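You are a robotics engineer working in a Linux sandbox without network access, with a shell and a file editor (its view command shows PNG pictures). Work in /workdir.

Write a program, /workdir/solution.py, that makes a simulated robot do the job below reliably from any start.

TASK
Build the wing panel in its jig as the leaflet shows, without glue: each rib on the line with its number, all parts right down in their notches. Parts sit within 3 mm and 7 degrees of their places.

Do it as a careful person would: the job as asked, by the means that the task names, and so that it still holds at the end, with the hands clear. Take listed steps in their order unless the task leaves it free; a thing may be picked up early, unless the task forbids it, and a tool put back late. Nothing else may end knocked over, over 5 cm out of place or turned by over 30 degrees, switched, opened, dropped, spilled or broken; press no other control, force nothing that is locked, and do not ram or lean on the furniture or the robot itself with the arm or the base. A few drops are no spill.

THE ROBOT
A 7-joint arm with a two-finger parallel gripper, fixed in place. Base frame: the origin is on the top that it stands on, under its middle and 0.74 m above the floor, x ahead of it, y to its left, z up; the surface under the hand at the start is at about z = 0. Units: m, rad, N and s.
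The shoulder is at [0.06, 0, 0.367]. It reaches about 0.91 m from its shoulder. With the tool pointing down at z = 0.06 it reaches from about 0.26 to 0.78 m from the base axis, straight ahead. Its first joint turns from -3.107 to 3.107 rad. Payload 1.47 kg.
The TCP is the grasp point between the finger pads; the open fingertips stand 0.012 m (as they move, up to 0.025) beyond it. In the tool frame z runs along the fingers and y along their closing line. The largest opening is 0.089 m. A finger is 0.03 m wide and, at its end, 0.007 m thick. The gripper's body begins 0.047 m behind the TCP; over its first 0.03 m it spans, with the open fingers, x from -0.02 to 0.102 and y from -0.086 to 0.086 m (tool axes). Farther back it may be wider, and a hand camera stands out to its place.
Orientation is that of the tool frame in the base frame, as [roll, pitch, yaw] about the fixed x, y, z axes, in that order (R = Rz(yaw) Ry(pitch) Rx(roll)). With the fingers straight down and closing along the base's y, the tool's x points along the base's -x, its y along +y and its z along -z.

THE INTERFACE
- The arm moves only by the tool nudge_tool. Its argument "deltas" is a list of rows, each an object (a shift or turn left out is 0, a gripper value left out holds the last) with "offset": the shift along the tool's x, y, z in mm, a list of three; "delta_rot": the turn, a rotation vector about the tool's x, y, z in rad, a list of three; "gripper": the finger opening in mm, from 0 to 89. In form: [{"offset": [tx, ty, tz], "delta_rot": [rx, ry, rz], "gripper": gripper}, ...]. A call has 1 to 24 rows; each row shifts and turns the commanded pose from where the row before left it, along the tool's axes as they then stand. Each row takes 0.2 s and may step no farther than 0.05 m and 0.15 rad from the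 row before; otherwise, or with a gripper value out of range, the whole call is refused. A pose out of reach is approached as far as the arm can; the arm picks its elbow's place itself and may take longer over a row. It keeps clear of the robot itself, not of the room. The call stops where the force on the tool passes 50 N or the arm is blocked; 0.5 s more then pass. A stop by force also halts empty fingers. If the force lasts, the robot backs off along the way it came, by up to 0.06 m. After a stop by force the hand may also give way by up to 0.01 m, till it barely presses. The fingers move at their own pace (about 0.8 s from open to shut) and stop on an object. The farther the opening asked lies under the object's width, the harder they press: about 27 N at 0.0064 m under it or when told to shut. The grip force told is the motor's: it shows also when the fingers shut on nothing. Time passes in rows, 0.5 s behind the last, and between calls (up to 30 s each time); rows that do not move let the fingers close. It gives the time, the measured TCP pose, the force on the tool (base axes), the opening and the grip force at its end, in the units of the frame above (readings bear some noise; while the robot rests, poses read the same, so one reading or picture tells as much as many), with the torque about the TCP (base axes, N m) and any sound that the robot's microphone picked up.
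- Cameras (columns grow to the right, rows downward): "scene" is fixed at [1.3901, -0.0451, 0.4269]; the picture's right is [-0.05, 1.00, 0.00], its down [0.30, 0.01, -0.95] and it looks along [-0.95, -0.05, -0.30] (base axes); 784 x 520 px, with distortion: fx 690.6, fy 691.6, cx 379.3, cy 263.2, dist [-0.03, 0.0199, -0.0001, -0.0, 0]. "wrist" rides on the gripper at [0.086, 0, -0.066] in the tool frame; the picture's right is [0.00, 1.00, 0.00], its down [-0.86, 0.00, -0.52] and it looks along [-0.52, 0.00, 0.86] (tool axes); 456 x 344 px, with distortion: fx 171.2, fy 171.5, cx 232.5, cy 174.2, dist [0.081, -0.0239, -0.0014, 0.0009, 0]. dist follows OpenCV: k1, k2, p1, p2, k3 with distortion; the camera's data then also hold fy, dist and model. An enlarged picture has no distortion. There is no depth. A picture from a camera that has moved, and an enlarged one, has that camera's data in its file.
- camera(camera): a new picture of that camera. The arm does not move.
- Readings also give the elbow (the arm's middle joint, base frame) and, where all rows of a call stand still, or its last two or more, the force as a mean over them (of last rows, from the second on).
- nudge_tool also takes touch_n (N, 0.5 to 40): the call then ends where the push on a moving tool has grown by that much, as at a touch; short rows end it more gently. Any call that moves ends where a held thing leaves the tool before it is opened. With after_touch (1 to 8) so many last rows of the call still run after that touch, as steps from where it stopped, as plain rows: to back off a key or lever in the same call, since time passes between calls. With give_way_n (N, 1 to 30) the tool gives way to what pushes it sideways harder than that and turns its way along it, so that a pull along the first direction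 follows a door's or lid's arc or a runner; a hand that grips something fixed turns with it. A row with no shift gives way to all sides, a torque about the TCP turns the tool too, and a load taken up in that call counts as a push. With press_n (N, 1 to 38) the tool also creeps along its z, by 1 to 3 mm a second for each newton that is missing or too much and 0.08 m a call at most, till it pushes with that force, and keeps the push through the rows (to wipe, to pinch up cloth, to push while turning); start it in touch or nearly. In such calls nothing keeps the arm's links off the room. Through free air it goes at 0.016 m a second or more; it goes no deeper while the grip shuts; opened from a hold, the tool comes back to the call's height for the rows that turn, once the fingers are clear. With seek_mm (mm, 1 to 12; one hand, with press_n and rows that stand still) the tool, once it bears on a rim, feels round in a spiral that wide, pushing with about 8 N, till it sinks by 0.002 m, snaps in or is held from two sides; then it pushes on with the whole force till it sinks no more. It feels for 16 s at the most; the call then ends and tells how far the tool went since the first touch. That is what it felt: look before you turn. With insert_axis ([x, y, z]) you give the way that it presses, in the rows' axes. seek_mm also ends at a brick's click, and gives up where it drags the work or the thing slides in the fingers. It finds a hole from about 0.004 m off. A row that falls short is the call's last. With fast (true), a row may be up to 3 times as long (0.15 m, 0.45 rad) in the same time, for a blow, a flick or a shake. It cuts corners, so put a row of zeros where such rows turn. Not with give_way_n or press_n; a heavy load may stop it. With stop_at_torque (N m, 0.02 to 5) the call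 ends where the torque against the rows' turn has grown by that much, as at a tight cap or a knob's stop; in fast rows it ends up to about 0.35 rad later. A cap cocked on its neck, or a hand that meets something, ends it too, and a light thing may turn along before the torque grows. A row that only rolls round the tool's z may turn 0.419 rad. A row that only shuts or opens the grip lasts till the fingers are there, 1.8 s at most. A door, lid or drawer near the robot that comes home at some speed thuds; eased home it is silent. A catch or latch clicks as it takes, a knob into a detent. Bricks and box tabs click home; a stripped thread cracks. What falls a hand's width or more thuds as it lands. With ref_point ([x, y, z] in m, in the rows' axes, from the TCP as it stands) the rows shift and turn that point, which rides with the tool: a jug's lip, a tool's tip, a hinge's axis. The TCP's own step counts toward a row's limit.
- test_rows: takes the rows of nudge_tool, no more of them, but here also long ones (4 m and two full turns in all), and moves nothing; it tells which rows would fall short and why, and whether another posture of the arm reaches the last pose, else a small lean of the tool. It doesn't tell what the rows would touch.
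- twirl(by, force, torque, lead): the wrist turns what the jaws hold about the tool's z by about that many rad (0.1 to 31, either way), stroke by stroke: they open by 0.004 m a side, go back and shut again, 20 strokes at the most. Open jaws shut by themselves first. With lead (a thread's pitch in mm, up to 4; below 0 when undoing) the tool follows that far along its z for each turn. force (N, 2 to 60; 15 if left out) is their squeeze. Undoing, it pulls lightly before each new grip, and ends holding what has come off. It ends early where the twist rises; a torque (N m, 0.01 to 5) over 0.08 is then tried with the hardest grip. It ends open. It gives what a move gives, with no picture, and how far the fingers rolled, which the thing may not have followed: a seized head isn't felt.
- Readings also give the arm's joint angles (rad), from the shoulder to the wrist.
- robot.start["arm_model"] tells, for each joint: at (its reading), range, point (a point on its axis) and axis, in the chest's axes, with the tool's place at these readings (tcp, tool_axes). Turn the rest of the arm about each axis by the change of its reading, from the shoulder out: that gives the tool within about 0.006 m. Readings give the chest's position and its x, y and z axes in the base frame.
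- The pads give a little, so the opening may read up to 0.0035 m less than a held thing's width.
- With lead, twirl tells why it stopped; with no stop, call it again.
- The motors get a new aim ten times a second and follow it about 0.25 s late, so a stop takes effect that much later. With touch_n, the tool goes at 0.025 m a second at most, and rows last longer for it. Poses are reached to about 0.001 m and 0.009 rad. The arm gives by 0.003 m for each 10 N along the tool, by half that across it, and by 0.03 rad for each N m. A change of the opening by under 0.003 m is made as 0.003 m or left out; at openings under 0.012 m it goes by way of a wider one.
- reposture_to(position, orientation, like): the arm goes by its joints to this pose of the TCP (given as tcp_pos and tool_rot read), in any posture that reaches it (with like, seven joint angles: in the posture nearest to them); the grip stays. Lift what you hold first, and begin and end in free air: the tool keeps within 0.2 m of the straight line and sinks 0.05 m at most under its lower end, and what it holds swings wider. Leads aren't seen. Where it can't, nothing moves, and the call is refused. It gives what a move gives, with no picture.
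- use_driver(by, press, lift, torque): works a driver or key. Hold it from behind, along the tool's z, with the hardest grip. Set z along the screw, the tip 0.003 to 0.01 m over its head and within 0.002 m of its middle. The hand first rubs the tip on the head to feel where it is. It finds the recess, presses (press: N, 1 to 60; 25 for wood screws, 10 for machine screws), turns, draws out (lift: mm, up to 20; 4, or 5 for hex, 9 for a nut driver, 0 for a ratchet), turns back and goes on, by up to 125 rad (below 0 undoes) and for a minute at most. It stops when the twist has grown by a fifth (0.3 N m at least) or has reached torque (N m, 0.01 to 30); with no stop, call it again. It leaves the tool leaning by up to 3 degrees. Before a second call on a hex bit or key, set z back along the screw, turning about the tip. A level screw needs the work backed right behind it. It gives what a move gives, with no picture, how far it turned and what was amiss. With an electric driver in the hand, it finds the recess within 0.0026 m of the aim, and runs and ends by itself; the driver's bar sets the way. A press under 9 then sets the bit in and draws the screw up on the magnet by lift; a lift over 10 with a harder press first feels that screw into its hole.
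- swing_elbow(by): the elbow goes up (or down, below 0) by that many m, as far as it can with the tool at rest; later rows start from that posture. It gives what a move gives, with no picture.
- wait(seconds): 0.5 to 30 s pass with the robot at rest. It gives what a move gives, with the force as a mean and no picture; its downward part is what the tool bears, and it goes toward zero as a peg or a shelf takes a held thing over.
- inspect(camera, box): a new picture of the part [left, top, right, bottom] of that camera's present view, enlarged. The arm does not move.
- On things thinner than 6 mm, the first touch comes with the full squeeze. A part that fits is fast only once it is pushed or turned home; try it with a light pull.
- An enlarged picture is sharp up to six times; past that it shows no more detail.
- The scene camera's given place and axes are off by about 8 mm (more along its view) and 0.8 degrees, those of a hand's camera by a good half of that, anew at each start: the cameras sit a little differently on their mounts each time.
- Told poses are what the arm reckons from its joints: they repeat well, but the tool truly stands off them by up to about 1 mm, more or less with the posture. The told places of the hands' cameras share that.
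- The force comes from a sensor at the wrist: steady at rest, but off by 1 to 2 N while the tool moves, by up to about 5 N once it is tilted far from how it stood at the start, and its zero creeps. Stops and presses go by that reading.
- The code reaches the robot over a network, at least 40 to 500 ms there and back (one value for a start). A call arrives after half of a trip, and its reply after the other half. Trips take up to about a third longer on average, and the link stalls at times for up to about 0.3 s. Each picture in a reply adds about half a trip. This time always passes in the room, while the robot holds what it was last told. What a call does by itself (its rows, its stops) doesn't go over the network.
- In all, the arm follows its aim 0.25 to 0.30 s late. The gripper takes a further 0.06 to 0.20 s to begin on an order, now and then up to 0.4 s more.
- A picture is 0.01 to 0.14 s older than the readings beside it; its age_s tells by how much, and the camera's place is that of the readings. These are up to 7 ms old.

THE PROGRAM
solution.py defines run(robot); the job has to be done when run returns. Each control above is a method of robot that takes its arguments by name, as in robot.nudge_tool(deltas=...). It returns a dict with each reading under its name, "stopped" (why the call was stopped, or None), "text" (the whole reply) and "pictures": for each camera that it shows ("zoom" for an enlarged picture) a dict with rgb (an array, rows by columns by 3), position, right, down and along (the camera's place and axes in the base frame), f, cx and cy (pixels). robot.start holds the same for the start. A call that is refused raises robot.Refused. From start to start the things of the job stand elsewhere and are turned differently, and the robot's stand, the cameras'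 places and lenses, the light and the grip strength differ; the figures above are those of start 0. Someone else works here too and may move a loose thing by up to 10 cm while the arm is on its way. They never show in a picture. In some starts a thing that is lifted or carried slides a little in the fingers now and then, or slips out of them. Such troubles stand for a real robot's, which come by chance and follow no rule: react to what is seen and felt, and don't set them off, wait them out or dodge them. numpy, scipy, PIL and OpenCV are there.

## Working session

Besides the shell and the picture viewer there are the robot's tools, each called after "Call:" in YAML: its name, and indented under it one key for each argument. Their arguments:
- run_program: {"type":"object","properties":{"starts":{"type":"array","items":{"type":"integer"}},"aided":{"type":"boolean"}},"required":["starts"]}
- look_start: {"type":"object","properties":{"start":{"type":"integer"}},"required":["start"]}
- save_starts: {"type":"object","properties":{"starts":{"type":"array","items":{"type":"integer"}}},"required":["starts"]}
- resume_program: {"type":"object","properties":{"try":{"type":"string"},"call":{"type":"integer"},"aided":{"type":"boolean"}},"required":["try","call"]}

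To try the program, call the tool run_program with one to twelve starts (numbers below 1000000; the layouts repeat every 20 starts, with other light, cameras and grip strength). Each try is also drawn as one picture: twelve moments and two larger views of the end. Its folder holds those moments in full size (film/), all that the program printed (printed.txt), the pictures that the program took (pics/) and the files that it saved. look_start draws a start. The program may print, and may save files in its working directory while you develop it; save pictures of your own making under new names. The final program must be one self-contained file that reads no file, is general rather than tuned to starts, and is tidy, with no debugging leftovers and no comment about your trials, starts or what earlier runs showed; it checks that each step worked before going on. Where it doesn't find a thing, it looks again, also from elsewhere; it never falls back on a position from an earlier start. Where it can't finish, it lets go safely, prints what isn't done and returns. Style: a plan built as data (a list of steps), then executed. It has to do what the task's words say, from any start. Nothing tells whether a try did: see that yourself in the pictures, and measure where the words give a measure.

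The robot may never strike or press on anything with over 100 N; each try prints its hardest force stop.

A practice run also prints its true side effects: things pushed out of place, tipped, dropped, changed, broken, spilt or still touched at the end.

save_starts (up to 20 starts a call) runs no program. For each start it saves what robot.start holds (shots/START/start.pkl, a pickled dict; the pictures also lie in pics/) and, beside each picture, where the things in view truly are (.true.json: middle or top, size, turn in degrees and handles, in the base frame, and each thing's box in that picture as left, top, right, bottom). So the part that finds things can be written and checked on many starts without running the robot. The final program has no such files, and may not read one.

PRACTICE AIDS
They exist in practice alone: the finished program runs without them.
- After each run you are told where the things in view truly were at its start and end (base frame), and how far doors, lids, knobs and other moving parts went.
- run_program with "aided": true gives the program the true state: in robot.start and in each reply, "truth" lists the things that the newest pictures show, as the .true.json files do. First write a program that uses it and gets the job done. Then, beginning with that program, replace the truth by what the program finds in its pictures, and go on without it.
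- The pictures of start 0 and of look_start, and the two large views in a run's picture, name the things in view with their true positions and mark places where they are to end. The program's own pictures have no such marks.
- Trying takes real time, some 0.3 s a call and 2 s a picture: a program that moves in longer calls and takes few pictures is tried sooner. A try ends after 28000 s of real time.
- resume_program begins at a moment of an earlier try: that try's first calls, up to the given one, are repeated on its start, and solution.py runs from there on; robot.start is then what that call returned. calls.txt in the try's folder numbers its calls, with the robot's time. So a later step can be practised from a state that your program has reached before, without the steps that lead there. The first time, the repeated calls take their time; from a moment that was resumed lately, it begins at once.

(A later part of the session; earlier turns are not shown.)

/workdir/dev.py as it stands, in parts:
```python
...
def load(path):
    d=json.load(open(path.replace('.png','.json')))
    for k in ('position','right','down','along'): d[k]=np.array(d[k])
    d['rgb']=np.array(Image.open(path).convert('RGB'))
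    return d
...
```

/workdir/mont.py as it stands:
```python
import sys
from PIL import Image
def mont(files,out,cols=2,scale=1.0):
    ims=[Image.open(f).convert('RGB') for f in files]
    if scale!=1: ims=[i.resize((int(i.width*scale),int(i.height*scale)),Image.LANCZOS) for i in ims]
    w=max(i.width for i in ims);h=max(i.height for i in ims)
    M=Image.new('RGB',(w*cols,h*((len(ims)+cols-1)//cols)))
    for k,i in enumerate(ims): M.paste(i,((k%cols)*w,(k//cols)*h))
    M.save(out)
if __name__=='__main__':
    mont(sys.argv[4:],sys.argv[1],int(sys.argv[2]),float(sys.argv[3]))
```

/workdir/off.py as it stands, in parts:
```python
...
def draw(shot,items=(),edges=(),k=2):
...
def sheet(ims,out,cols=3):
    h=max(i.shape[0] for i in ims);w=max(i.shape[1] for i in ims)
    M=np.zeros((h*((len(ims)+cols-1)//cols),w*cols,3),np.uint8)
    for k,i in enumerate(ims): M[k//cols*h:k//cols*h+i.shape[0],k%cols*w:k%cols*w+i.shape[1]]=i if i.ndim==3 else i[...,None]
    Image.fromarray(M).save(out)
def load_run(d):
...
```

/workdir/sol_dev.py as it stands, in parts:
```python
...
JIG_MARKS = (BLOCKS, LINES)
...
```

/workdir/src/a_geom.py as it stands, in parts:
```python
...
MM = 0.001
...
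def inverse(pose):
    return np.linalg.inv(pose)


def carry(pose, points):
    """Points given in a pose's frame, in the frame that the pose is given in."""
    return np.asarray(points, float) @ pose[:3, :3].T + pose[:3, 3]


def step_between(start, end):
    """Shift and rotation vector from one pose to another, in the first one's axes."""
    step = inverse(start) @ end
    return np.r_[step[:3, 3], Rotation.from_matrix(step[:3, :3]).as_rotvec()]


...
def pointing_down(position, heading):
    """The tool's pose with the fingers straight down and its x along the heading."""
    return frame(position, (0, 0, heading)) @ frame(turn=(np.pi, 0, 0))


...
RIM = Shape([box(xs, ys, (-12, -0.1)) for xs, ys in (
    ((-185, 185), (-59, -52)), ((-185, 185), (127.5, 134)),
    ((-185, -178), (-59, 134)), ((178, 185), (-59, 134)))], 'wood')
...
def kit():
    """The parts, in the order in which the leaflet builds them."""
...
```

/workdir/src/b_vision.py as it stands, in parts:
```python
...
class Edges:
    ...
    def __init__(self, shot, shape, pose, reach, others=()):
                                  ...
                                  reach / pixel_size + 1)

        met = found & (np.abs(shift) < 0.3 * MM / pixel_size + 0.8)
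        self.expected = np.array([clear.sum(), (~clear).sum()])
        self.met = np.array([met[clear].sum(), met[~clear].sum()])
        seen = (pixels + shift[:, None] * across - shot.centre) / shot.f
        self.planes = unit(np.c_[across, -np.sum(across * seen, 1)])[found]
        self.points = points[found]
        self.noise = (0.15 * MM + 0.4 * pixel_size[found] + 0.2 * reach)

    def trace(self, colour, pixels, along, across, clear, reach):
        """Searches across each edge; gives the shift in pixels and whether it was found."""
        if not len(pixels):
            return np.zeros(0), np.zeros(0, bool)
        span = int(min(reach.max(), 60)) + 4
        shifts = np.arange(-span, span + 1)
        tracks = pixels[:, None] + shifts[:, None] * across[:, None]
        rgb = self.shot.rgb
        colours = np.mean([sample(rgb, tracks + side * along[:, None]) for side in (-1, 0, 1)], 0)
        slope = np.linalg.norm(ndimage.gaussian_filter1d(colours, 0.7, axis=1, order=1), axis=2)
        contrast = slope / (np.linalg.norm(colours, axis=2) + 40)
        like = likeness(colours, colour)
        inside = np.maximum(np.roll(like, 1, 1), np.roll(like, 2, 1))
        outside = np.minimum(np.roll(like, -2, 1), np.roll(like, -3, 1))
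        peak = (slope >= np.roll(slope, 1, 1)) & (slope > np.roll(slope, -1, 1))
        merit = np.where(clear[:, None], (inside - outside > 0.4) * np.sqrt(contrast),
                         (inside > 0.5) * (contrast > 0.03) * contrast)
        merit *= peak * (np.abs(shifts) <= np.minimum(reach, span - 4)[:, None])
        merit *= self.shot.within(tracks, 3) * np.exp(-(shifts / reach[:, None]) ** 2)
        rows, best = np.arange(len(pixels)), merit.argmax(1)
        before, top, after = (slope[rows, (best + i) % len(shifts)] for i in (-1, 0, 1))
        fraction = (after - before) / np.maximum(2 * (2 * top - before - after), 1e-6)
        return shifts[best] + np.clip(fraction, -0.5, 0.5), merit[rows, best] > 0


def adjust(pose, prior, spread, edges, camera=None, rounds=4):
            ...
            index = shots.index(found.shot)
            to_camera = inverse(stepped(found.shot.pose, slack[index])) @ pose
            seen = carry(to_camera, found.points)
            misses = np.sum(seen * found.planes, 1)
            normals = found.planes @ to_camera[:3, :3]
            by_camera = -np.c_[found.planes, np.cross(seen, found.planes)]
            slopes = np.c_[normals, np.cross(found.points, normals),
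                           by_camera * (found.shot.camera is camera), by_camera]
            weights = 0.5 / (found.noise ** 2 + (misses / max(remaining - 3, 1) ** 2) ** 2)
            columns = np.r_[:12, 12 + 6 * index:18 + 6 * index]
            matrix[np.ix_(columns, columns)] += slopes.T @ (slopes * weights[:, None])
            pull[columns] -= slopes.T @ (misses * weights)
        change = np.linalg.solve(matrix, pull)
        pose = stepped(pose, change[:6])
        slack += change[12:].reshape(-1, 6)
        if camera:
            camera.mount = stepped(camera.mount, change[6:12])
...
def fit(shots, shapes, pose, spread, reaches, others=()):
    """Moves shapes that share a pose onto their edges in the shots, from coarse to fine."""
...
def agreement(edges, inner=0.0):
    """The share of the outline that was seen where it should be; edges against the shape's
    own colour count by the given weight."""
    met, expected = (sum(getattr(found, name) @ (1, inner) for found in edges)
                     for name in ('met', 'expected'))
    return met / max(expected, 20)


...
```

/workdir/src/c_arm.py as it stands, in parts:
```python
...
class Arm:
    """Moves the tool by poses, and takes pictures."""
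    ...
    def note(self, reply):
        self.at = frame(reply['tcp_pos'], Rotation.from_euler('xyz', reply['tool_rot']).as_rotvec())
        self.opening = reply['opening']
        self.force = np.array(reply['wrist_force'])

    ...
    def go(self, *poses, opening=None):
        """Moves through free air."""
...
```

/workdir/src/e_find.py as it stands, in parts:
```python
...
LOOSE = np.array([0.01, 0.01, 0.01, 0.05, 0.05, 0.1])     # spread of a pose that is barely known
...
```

View /workdir/runs/010_start0/film.png

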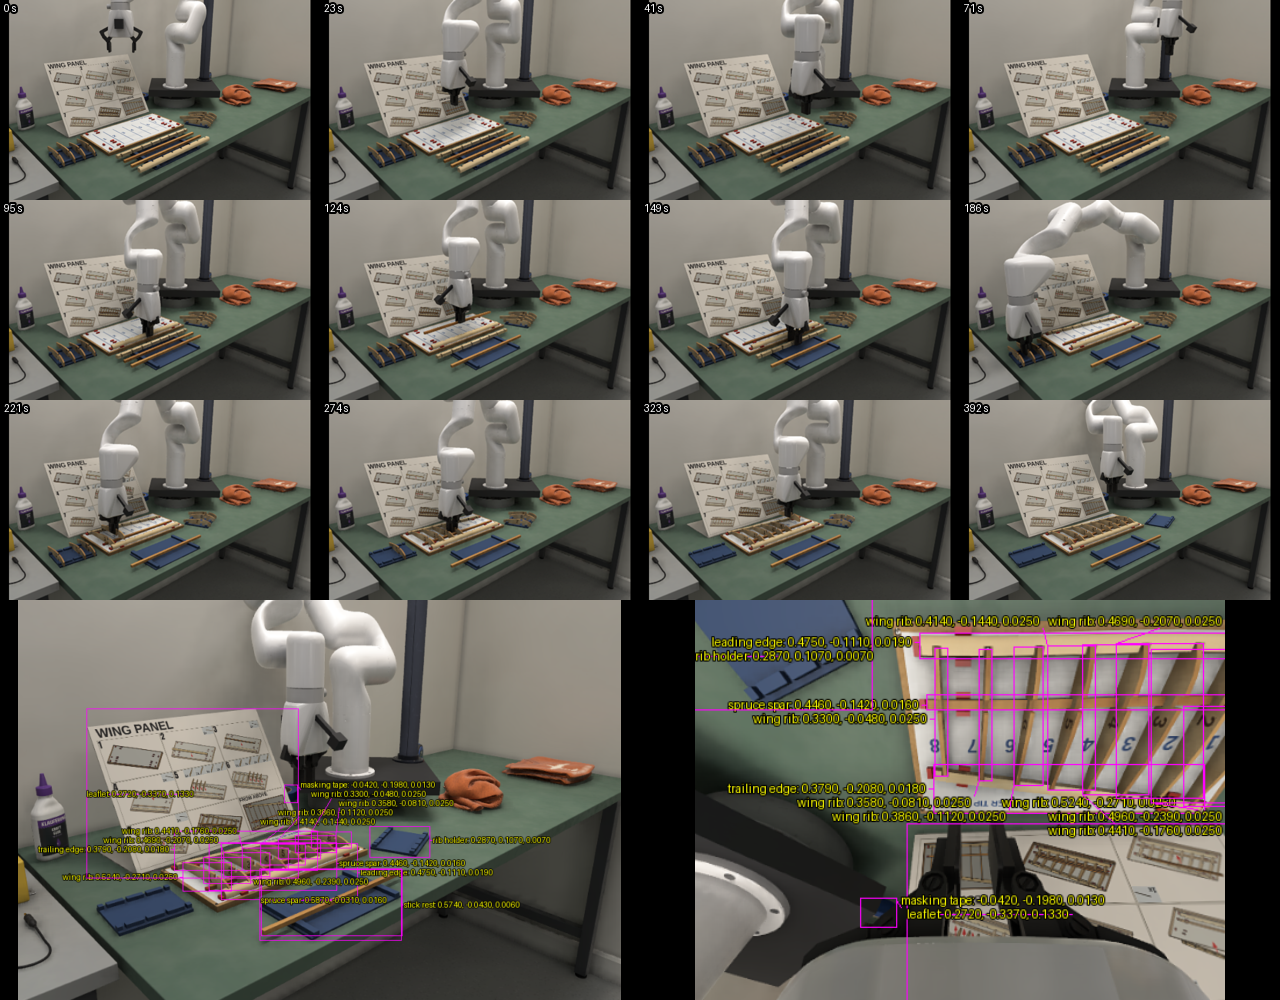

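```bash
cd /workdir; ls runs/010_start0/film; tail -12 runs/010_start0/calls.txt; python3 - <<'E'
from off import *
L,S=load_run('runs/010_start0')
for k in list(S)[-4:]: print(k,S[k].gripper[1][:3,3])
st=pickle.load(open('shots/0/start.pkl','rb'))
print(st['arm_model'])
E
python3 mont.py tmp/a.png 2 1 runs/010_start0/film/$(ls runs/010_start0/film | grep -v wrist | sed -n 12p) shots/7/pics/000_scene.png shots/2/pics/000_scene.png shots/14/pics/000_scene.png
```

```text
00_0s.png
01_23s.png
02_41s.png
03_71s.png
04_95s.png
05_124s.png
06_149s.png
07_186s.png
08_221s.png
09_274s.png
10_323s.png
11_392s.png
306 378.2 s nudge_tool
307 378.3 s inspect
308 378.6 s inspect
309 379.6 s nudge_tool
310 382.0 s nudge_tool
311 383.4 s nudge_tool
312 384.5 s nudge_tool
313 386.6 s nudge_tool
314 386.8 s inspect
315 388.8 s nudge_tool
316 390.8 s nudge_tool
317 391.9 s nudge_tool
304 [0.2686 0.1071 0.0348]
307 [ 0.3233 -0.056   0.0814]
308 [ 0.3233 -0.056   0.0814]
314 [ 0.3649 -0.1556  0.1601]
{'at': [-0.84858, -0.45117, 0.08343, 2.51502, 0.04136, 1.07704, 2.34886], 'range': [[-3.05433, 3.05433], [-2.02458, 2.05949], [-3.05433, 3.05433], [-0.05236, 3.15905], [-3.05433, 3.05433], [-1.65806, 3.10669], [-3.05433, 3.05433]], 'point': [[0.06, 0.0, 0.0], [0.06, 0.0, 0.0], [-0.0244, 0.0959, 0.2637], [0.01, 0.0634, 0.2865], [0.2496, -0.1754, 0.1923], [0.2496, -0.1754, 0.1923], [0.3029, -0.2295, 0.0952]], 'axis': [[0.0, 0.0, 1.0], [0.7503, 0.661, 0.0], [-0.2882, 0.3272, 0.8999], [0.6982, 0.715, -0.0363], [0.6177, -0.6273, -0.4743], [0.7125, 0.7016, 0.0], [-0.0002, 0.0003, -1.0]], 'slides': [False, False, False, False, False, False, False], 'tcp': [0.3028, -0.2294, -0.0546], 'tool_axes': [[-1.0, 0.0004, 0.0002], [0.0004, 1.0, 0.0003], [-0.0002, 0.0003, -1.0]]}
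```

View /workdir/tmp/a.png

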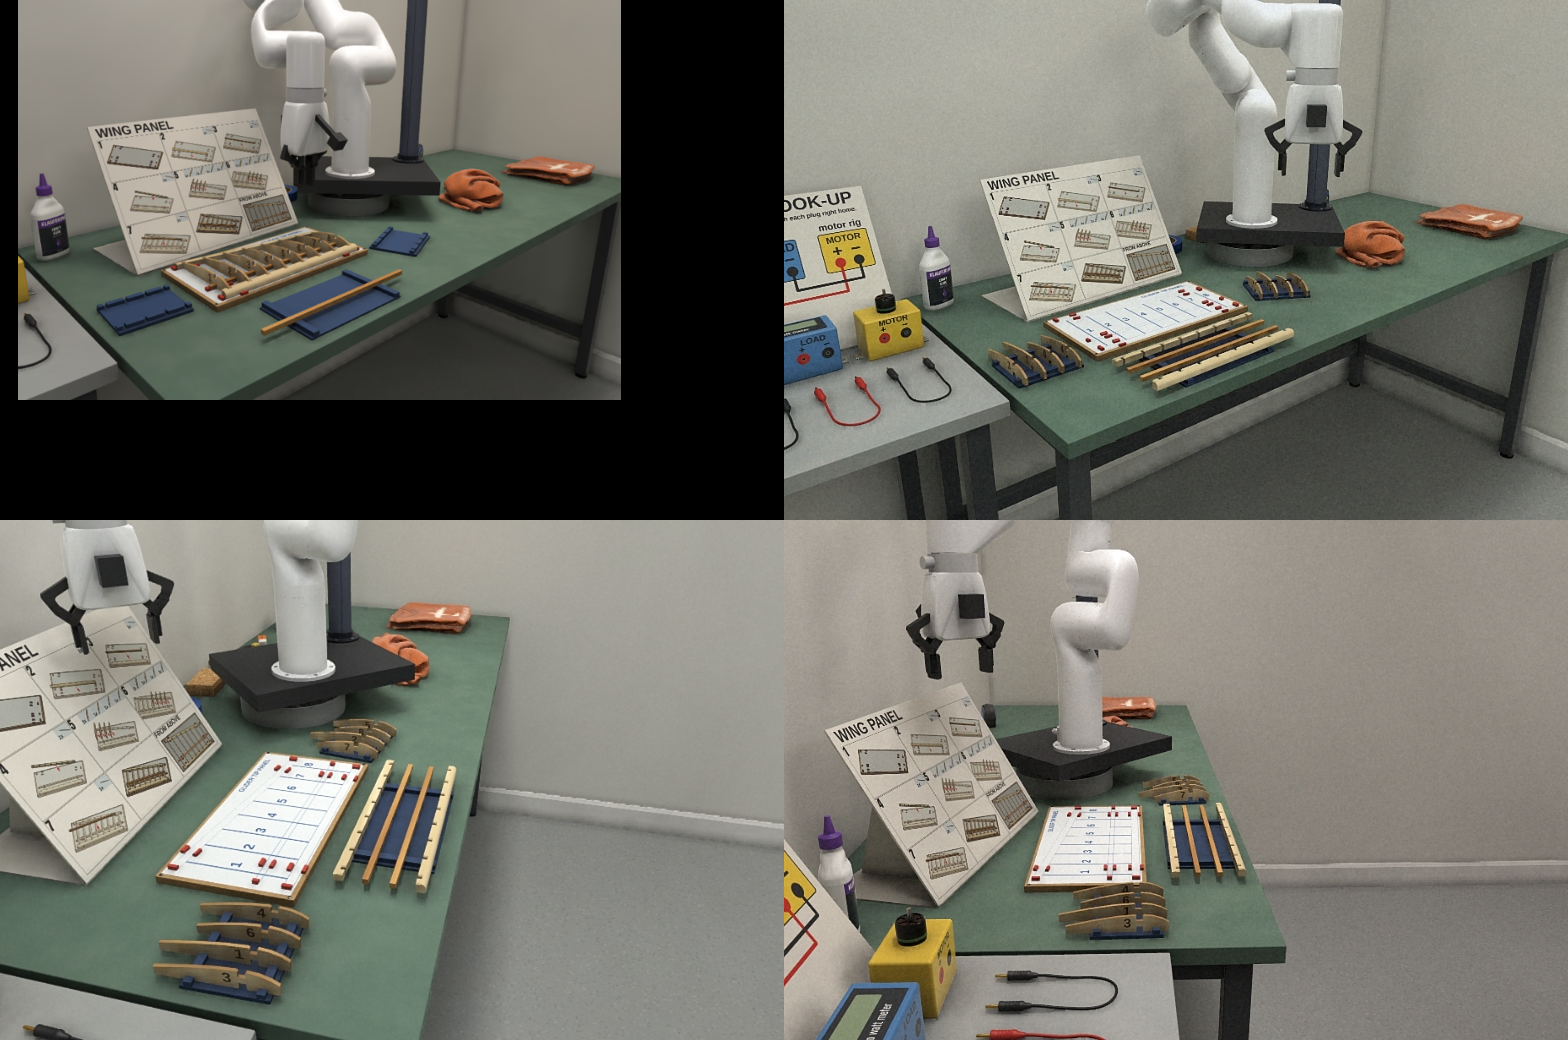

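```bash
cd /workdir; cat src/a_geom.py src/b_vision.py src/c_arm.py > solution.py; cat >> solution.py <<'E'
def show(t,r): print(t,r['tcp_pos'],r['elbow'],r['joint angles'],r['stopped'])
def run(robot):
    show('now',robot.start)
    r=robot.swing_elbow(by=0.3);show('swung',r);print(r['text'][:300])
    r=robot.swing_elbow(by=0.3);show('swung',r)
    def mv(r,p,h):
        a=Arm.__new__(Arm);a.robot=robot;a.note(r);a.aim=a.at
        try: a.go(pointing_down(p,h))
        except Trouble as e: print(e)
        r=robot.wait(seconds=0.5);show('moved',r);return r
    for p in ((0.27,-0.085,0.16),(0.33,0.0,0.12),(0.25,0.1,0.12),(0.45,-0.15,0.12),(0.62,-0.37,0.12),(0.45,-0.15,0.12),(0.25,-0.1,0.16)):
        r=mv(r,p,0.785)
E
```

```text
(no output)
```

Call:
resume_program:
  try: "010_start0"
  call: 313

```text
start 0: the program ran to its end; ended at 410 s after 16 calls; force stops 0; side effects: none; picture: runs/011_start0/film.png
truly, at the start (base frame, m): leading edge middle [0.612, -0.005, 0.019], turned 135.0 degrees; trailing edge middle [0.536, -0.081, 0.018], turned 135.0 degrees; spruce spar middle [0.587, -0.031, 0.016], turned 135.0 degrees; spruce spar middle [0.561, -0.056, 0.016], turned 135.0 degrees; wing rib middle [0.616, -0.374, 0.019], turned 132.0 degrees; wing rib middle [0.296, 0.087, 0.019], turned 157.0 degrees; wing rib middle [0.643, -0.396, 0.019], turned 132.0 degrees; wing rib middle [0.577, -0.318, 0.019], turned 132.0 degrees; wing rib middle [0.237, 0.121, 0.019], turned 157.0 degrees; wing rib middle [0.604, -0.339, 0.019], turned 132.0 degrees; wing rib middle [0.333, 0.087, 0.019], turned 157.0 degrees; wing rib middle [0.272, 0.116, 0.019], turned 157.0 degrees; leaflet middle [0.272, -0.337, 0.133], turned 138.0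 degrees
truly, at the end (base frame, m): leading edge middle [0.475, -0.111, 0.019], turned 135.0 degrees; trailing edge middle [0.379, -0.208, 0.018], turned 127.0 degrees; spruce spar middle [0.587, -0.031, 0.016], turned 135.0 degrees; spruce spar middle [0.446, -0.142, 0.016], turned 135.0 degrees; wing rib middle [0.524, -0.271, 0.025], turned 135.0 degrees; wing rib middle [0.496, -0.239, 0.025], turned 135.0 degrees; wing rib middle [0.469, -0.207, 0.025], turned 135.0 degrees; wing rib middle [0.441, -0.176, 0.025], turned 135.0 degrees; wing rib middle [0.414, -0.144, 0.025], turned 135.0 degrees; wing rib middle [0.386, -0.112, 0.025], turned 135.0 degrees; wing rib middle [0.358, -0.081, 0.025], turned 135.0 degrees; wing rib middle [0.33, -0.048, 0.025], turned 135.0 degrees; leaflet middle [0.272, -0.337, 0.133], turned 138.0 degrees; rib holder middle [0.287, 0.107, 0.007], turned 157.0 degrees; masking tape middle [-0.042, -0.198, 0.013], turned -45.0 degrees; stick rest middle [0.574, -0.043, 0.006], turned 135.0 degrees
now [0.365, -0.1555, 0.1599] [-0.012, -0.1921, 0.583] [0.955, -0.752, -1.503, 2.615, -1.031, 0.918, -0.518] None
swung [0.3653, -0.1556, 0.1598] [0.0591, -0.062, 0.6581] [0.651, -0.199, -1.173, 2.688, -0.351, 0.56, -1.004] None
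time_s: 388.2
tcp_pos: [0.3653, -0.1556, 0.1598]
tool_rot: [-3.142, 0.0, 0.789]
wrist_force: [0.4, 0.1, 0.2]
torque: [-0.01, 0.06, 0.0]
opening: 0.018
grasp_force: 0.0
joint angles: [0.651, -0.199, -1.173, 2.688, -0.351, 0.56, -1.004]
elbow: [0.0591, -0.062, 0.6581]
out of reach, approached as far a
swung [0.3654, -0.1556, 0.1599] [0.0591, -0.062, 0.6581] [0.653, -0.201, -1.176, 2.688, -0.353, 0.56, -1.004] None
moved [0.2705, -0.0851, 0.16] [-0.084, -0.067, 0.6191] [0.195, -0.675, -0.798, 3.044, -0.719, 0.747, -0.691] None
moved [0.33, 0.0002, 0.1197] [0.068, -0.0409, 0.662] [0.675, -0.192, -0.787, 2.944, -0.394, 0.36, -0.513] None
moved [0.2506, 0.1004, 0.1205] [0.0289, -0.0599, 0.657] [0.759, -0.379, -0.438, 3.126, -0.414, 0.393, -0.047] None
moved [0.4492, -0.1497, 0.1205] [0.1971, 0.0278, 0.6301] [0.469, 0.349, -0.789, 2.423, 0.501, 0.525, -1.513] None
moved [0.6209, -0.3693, 0.1209] [0.322, -0.0899, 0.4769] [-0.225, 1.042, -0.586, 1.197, 0.581, 1.061, -1.641] None
moved [0.4489, -0.1509, 0.1195] [0.1979, 0.027, 0.629] [0.464, 0.351, -0.785, 2.424, 0.513, 0.518, -1.527] None
moved [0.2505, -0.1009, 0.1608] [-0.1099, -0.048, 0.607] [0.065, -0.749, -0.789, 3.077, -0.747, 0.798, -0.782] None
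```

```bash
cd /workdir; cat > t5.py <<'E'
from off import *
np.set_printoptions(suppress=True,linewidth=200)
L,S=load_run('runs/010_start0');jig=L['jig']
P=kit();ks=list(S)
def near(k): 
    i=ks.index(k);return [S[ks[i-1]],S[k]]
for i,k in ((3,158),(4,181),(5,203),(6,226),(7,249),(8,271),(9,294)):
    known=[(RIM,jig)]+[(p.shape,jig@p.seat) for p in P[:i]]
    p=P[i];sh=near(k)
    pose,E=fit(sh,[p.shape],jig@p.seat,LOOSE,(5,3,1.5,1,1),known)
    pose2,E2=fit(sh,[p.shape],jig@p.seat,LOOSE,(1.5,1,1),known)
    print(p.name,np.round(step_between(jig@p.seat,pose)*1e3,1),np.round(step_between(jig@p.seat,pose2)*1e3,1),[np.round(step_between(jig,fit([s],JIG_MARKS,jig,[.003,.003,1e-5,1e-5,1e-5,.02],(2,1,1),known+[(p.shape,pose)])[0])[:2]*1e3,1) for s in sh],[np.round(carry(inverse(jig@p.seat),s.pose[:3,3])*1e3) for s in sh])
    if i==4: sheet([draw(s,[(p.shape,jig@p.seat)],[(e,pose) for e in E],k=2) for s in sh],'tmp/a.png',2)
E
python3 t5.py
```

```text
rib 1 [ 0.7  0.2  1.7 -9.2  5.8 -0.9] [ 0.7  0.3  1.8 -8.6  5.1 -0.5] [array([-0.1,  0.3]), array([-0.1,  0. ])] [array([ 21., 105., 225.]), array([ 21.,   4., 226.])]
rib 2 [  0.7  -0.6   1.7 -12.9   3.3   0.5] [  0.7  -0.5   1.8 -12.6   3.3   0.6] [array([0.1, 0.2]), array([0. , 0.2])] [array([ 20., 104., 226.]), array([ 21.,   5., 225.])]
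rib 3 [ 0.8 -0.   1.7 -7.   7.9 -3.8] [ 0.8 -0.   1.7 -7.1  7.3 -3.5] [array([-0.4,  0.4]), array([-0.2,  0.2])] [array([ 20., 105., 225.]), array([ 21.,   5., 225.])]
rib 4 [ 1.2 -0.5  0.5 -1.8  1.   1. ] [ 0.8 -0.3  1.4 -3.2  9.8 -2.9] [array([-0.1,  0.2]), array([-0.2,  0.1])] [array([ 21., 104., 225.]), array([ 21.,   4., 225.])]
rib 5 [-0.8  0.2  0.6  7.3  5.1 -0.4] [-0.8  0.2  0.6  7.2  5.  -0.4] [array([-0., -0.]), array([ 0. , -0.3])] [array([ 21., -95., 225.]), array([ 21.,   5., 224.])]
rib 6 [-0.3 -1.1  0.6 -0.9  4.7  1.7] [ 0.5 -1.3  1.3  1.6 10.4  2.3] [array([ 0.2, -0.2]), array([-0. , -0.1])] [array([ 21., -95., 225.]), array([ 21.,   6., 224.])]
rib 7 [-0.4 -0.8  0.2  4.5  2.3  1. ] [ 0.1 -0.8  0.5  5.7  3.2  1.1] [array([-0.3, -0.3]), array([-0.3, -0.2])] [array([ 22., -95., 226.]), array([ 21.,   6., 226.])]
```

View /workdir/tmp/a.png

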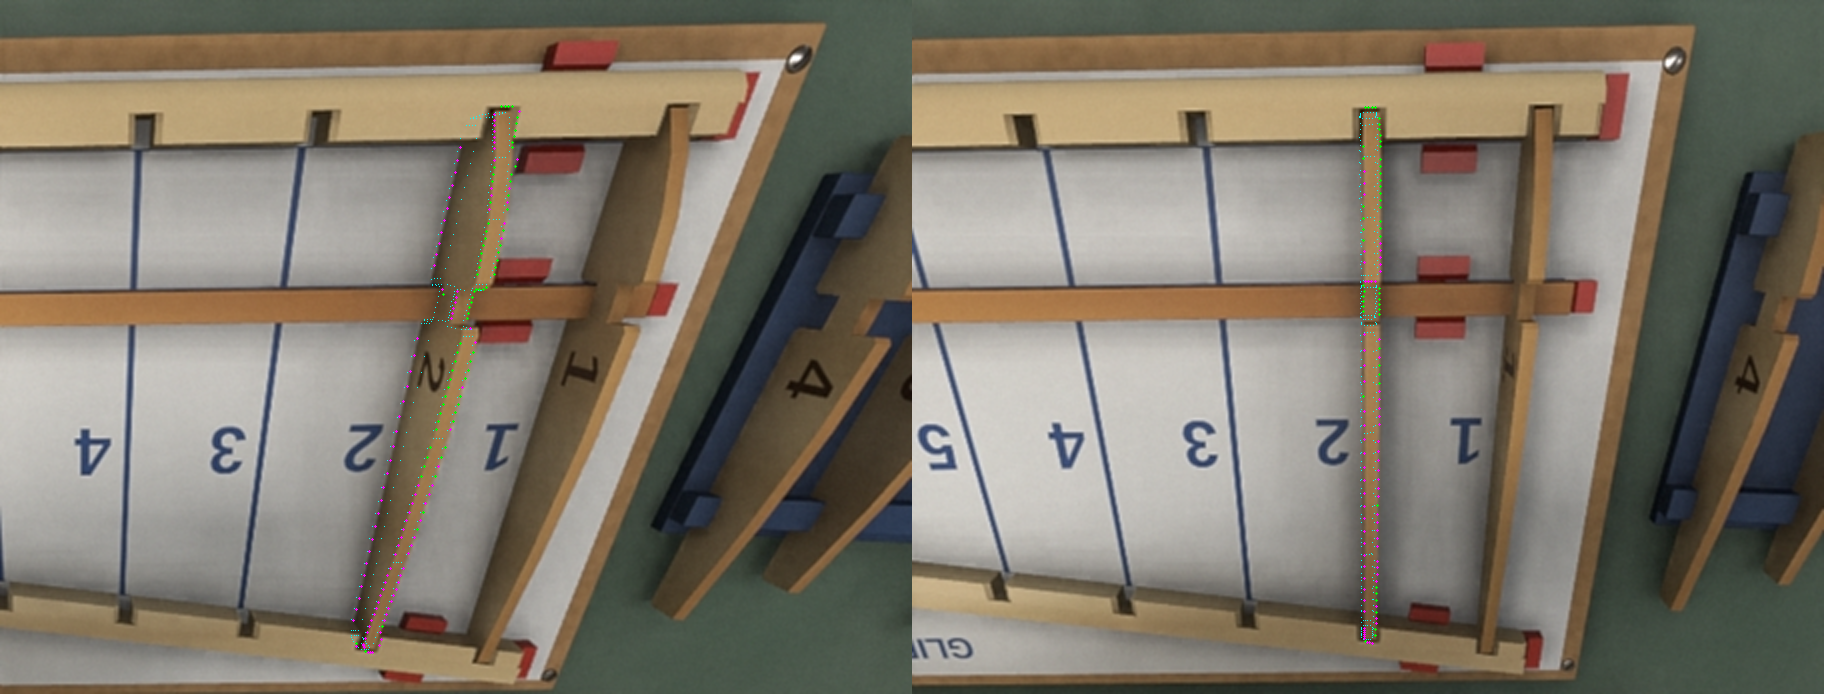

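```bash
cd /workdir; python3 - <<'E'
s=open('src/b_vision.py').read()
s=s.replace("weights = 0.5 / (found.noise ** 2 + (misses / max(remaining - 3, 1) ** 2) ** 2)","weights = found.worth / (found.noise ** 2 + (misses / max(remaining - 3, 1) ** 2) ** 2)")
s=s.replace("""        self.noise = (0.15 * MM + 0.4 * pixel_size[found] + 0.2 * reach)
""","""        self.noise = 0.15 * MM + 0.4 * pixel_size[found] + 0.2 * reach
        self.worth = min(1, WORTH[0] / max(found.sum(), 1))      # neighbouring points err alike
""")
s=s.replace("slope = np.linalg.norm(ndimage.gaussian_filter1d(colours, 0.7, axis=1, order=1), axis=2)\n        contrast = slope / (np.linalg.norm(colours, axis=2) + 40)","slope = np.linalg.norm(ndimage.gaussian_filter1d(colours, 0.7, axis=1, order=1), axis=2)\n        contrast = slope / (np.linalg.norm(colours, axis=2) + 40)\n        slope = np.linalg.norm(ndimage.gaussian_filter1d(colours ** WORTH[1], 0.7, axis=1, order=1), axis=2)")
s+="WORTH=[30,1]\n"
open('src/b_vision.py','w').write(s)
E
cat > t5.py <<'E'
from off import *
np.set_printoptions(suppress=True,linewidth=200)
L,S=load_run('runs/010_start0');jig=L['jig']
P=kit();ks=list(S)
def near(k): 
    i=ks.index(k);return [S[ks[i-1]],S[k]]
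for w in ((1000,1),(30,1),(30,2.2),(10,1)):
  WORTH[:]=w;print(w);o=[]
  for i,k in ((3,158),(4,181),(5,203),(6,226),(7,249),(8,271),(9,294)):
    known=[(RIM,jig)]+[(p.shape,jig@p.seat) for p in P[:i]]
    p=P[i];sh=near(k)
    pose,E=fit(sh,[p.shape],jig@p.seat,LOOSE,(5,3,1.5,1,1),known)
    o.append(np.r_[step_between(jig@p.seat,pose)*1e3,agreement(E)*100])
  print(np.round(o,1).T)
E
python3 t5.py
```

```text
(1000, 1)
[[  0.8   0.7   0.8   1.6  -0.7  -0.3  -0.3]
 [  0.4  -0.3  -0.   -0.4   0.1  -1.2  -0.8]
 [  2.2   2.3   1.8   0.9   0.7   0.6   0.3]
 [ -9.9 -10.1  -7.3  -2.3   7.4  -1.6   4.9]
 [  4.6   3.2   8.    4.    6.2   4.5   2.5]
 [ -0.2   0.7  -3.6   0.6   0.    1.5   1. ]
 [ 91.9  74.   95.3  91.7  97.   96.2  96.1]]
(30, 1)
[[  0.6   0.6   0.9   1.5  -0.8  -0.3  -0.4]
 [  0.   -1.   -0.2  -0.6   0.2  -1.1  -0.7]
 [  0.9   0.1   0.9   0.1   0.3   0.5  -0. ]
 [ -8.7 -12.7  -5.1  -0.    6.4  -1.9   4.6]
 [  3.7   0.8   2.1   4.4   4.6   4.6   3.7]
 [  0.3   1.1  -1.    0.9  -0.9   1.5   1.1]
 [ 93.4  93.7  96.4  92.4  93.6  96.8  96.1]]
(30, 2.2)
[[  0.7  -0.1   1.    1.4  -0.9  -0.3  -0.5]
 [  0.1  -0.8  -0.2  -0.5   0.2  -1.4  -0.8]
 [  1.1   0.9   0.7   0.4   0.3   0.4  -0. ]
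 [-10.8 -15.3  -3.5  -2.    4.4 -16.   -0.2]
 [  4.1   1.    0.5   2.6   5.3   5.3   4.5]
 [  0.2   0.7  -0.3   1.2  -0.5   0.9   1.6]
 [ 90.8  94.5  96.4  95.2  91.4  96.2  96.1]]
(10, 1)
[[ 0.4  0.6  0.9  1.4 -0.9 -0.3 -0.4]
 [-0.1 -1.  -0.2 -0.6  0.2 -1.1 -0.7]
 [ 0.2 -0.2  0.7 -0.1  0.   0.4 -0.2]
 [-6.2 -9.3 -3.9  0.8  5.5 -1.6  5.1]
 [ 4.   1.4  2.2  4.2  4.3  4.3  4.3]
 [ 0.   1.4 -0.9  0.9 -1.   1.4  1.6]
 [97.1 94.3 96.4 93.5 90.9 96.8 95.4]]
```

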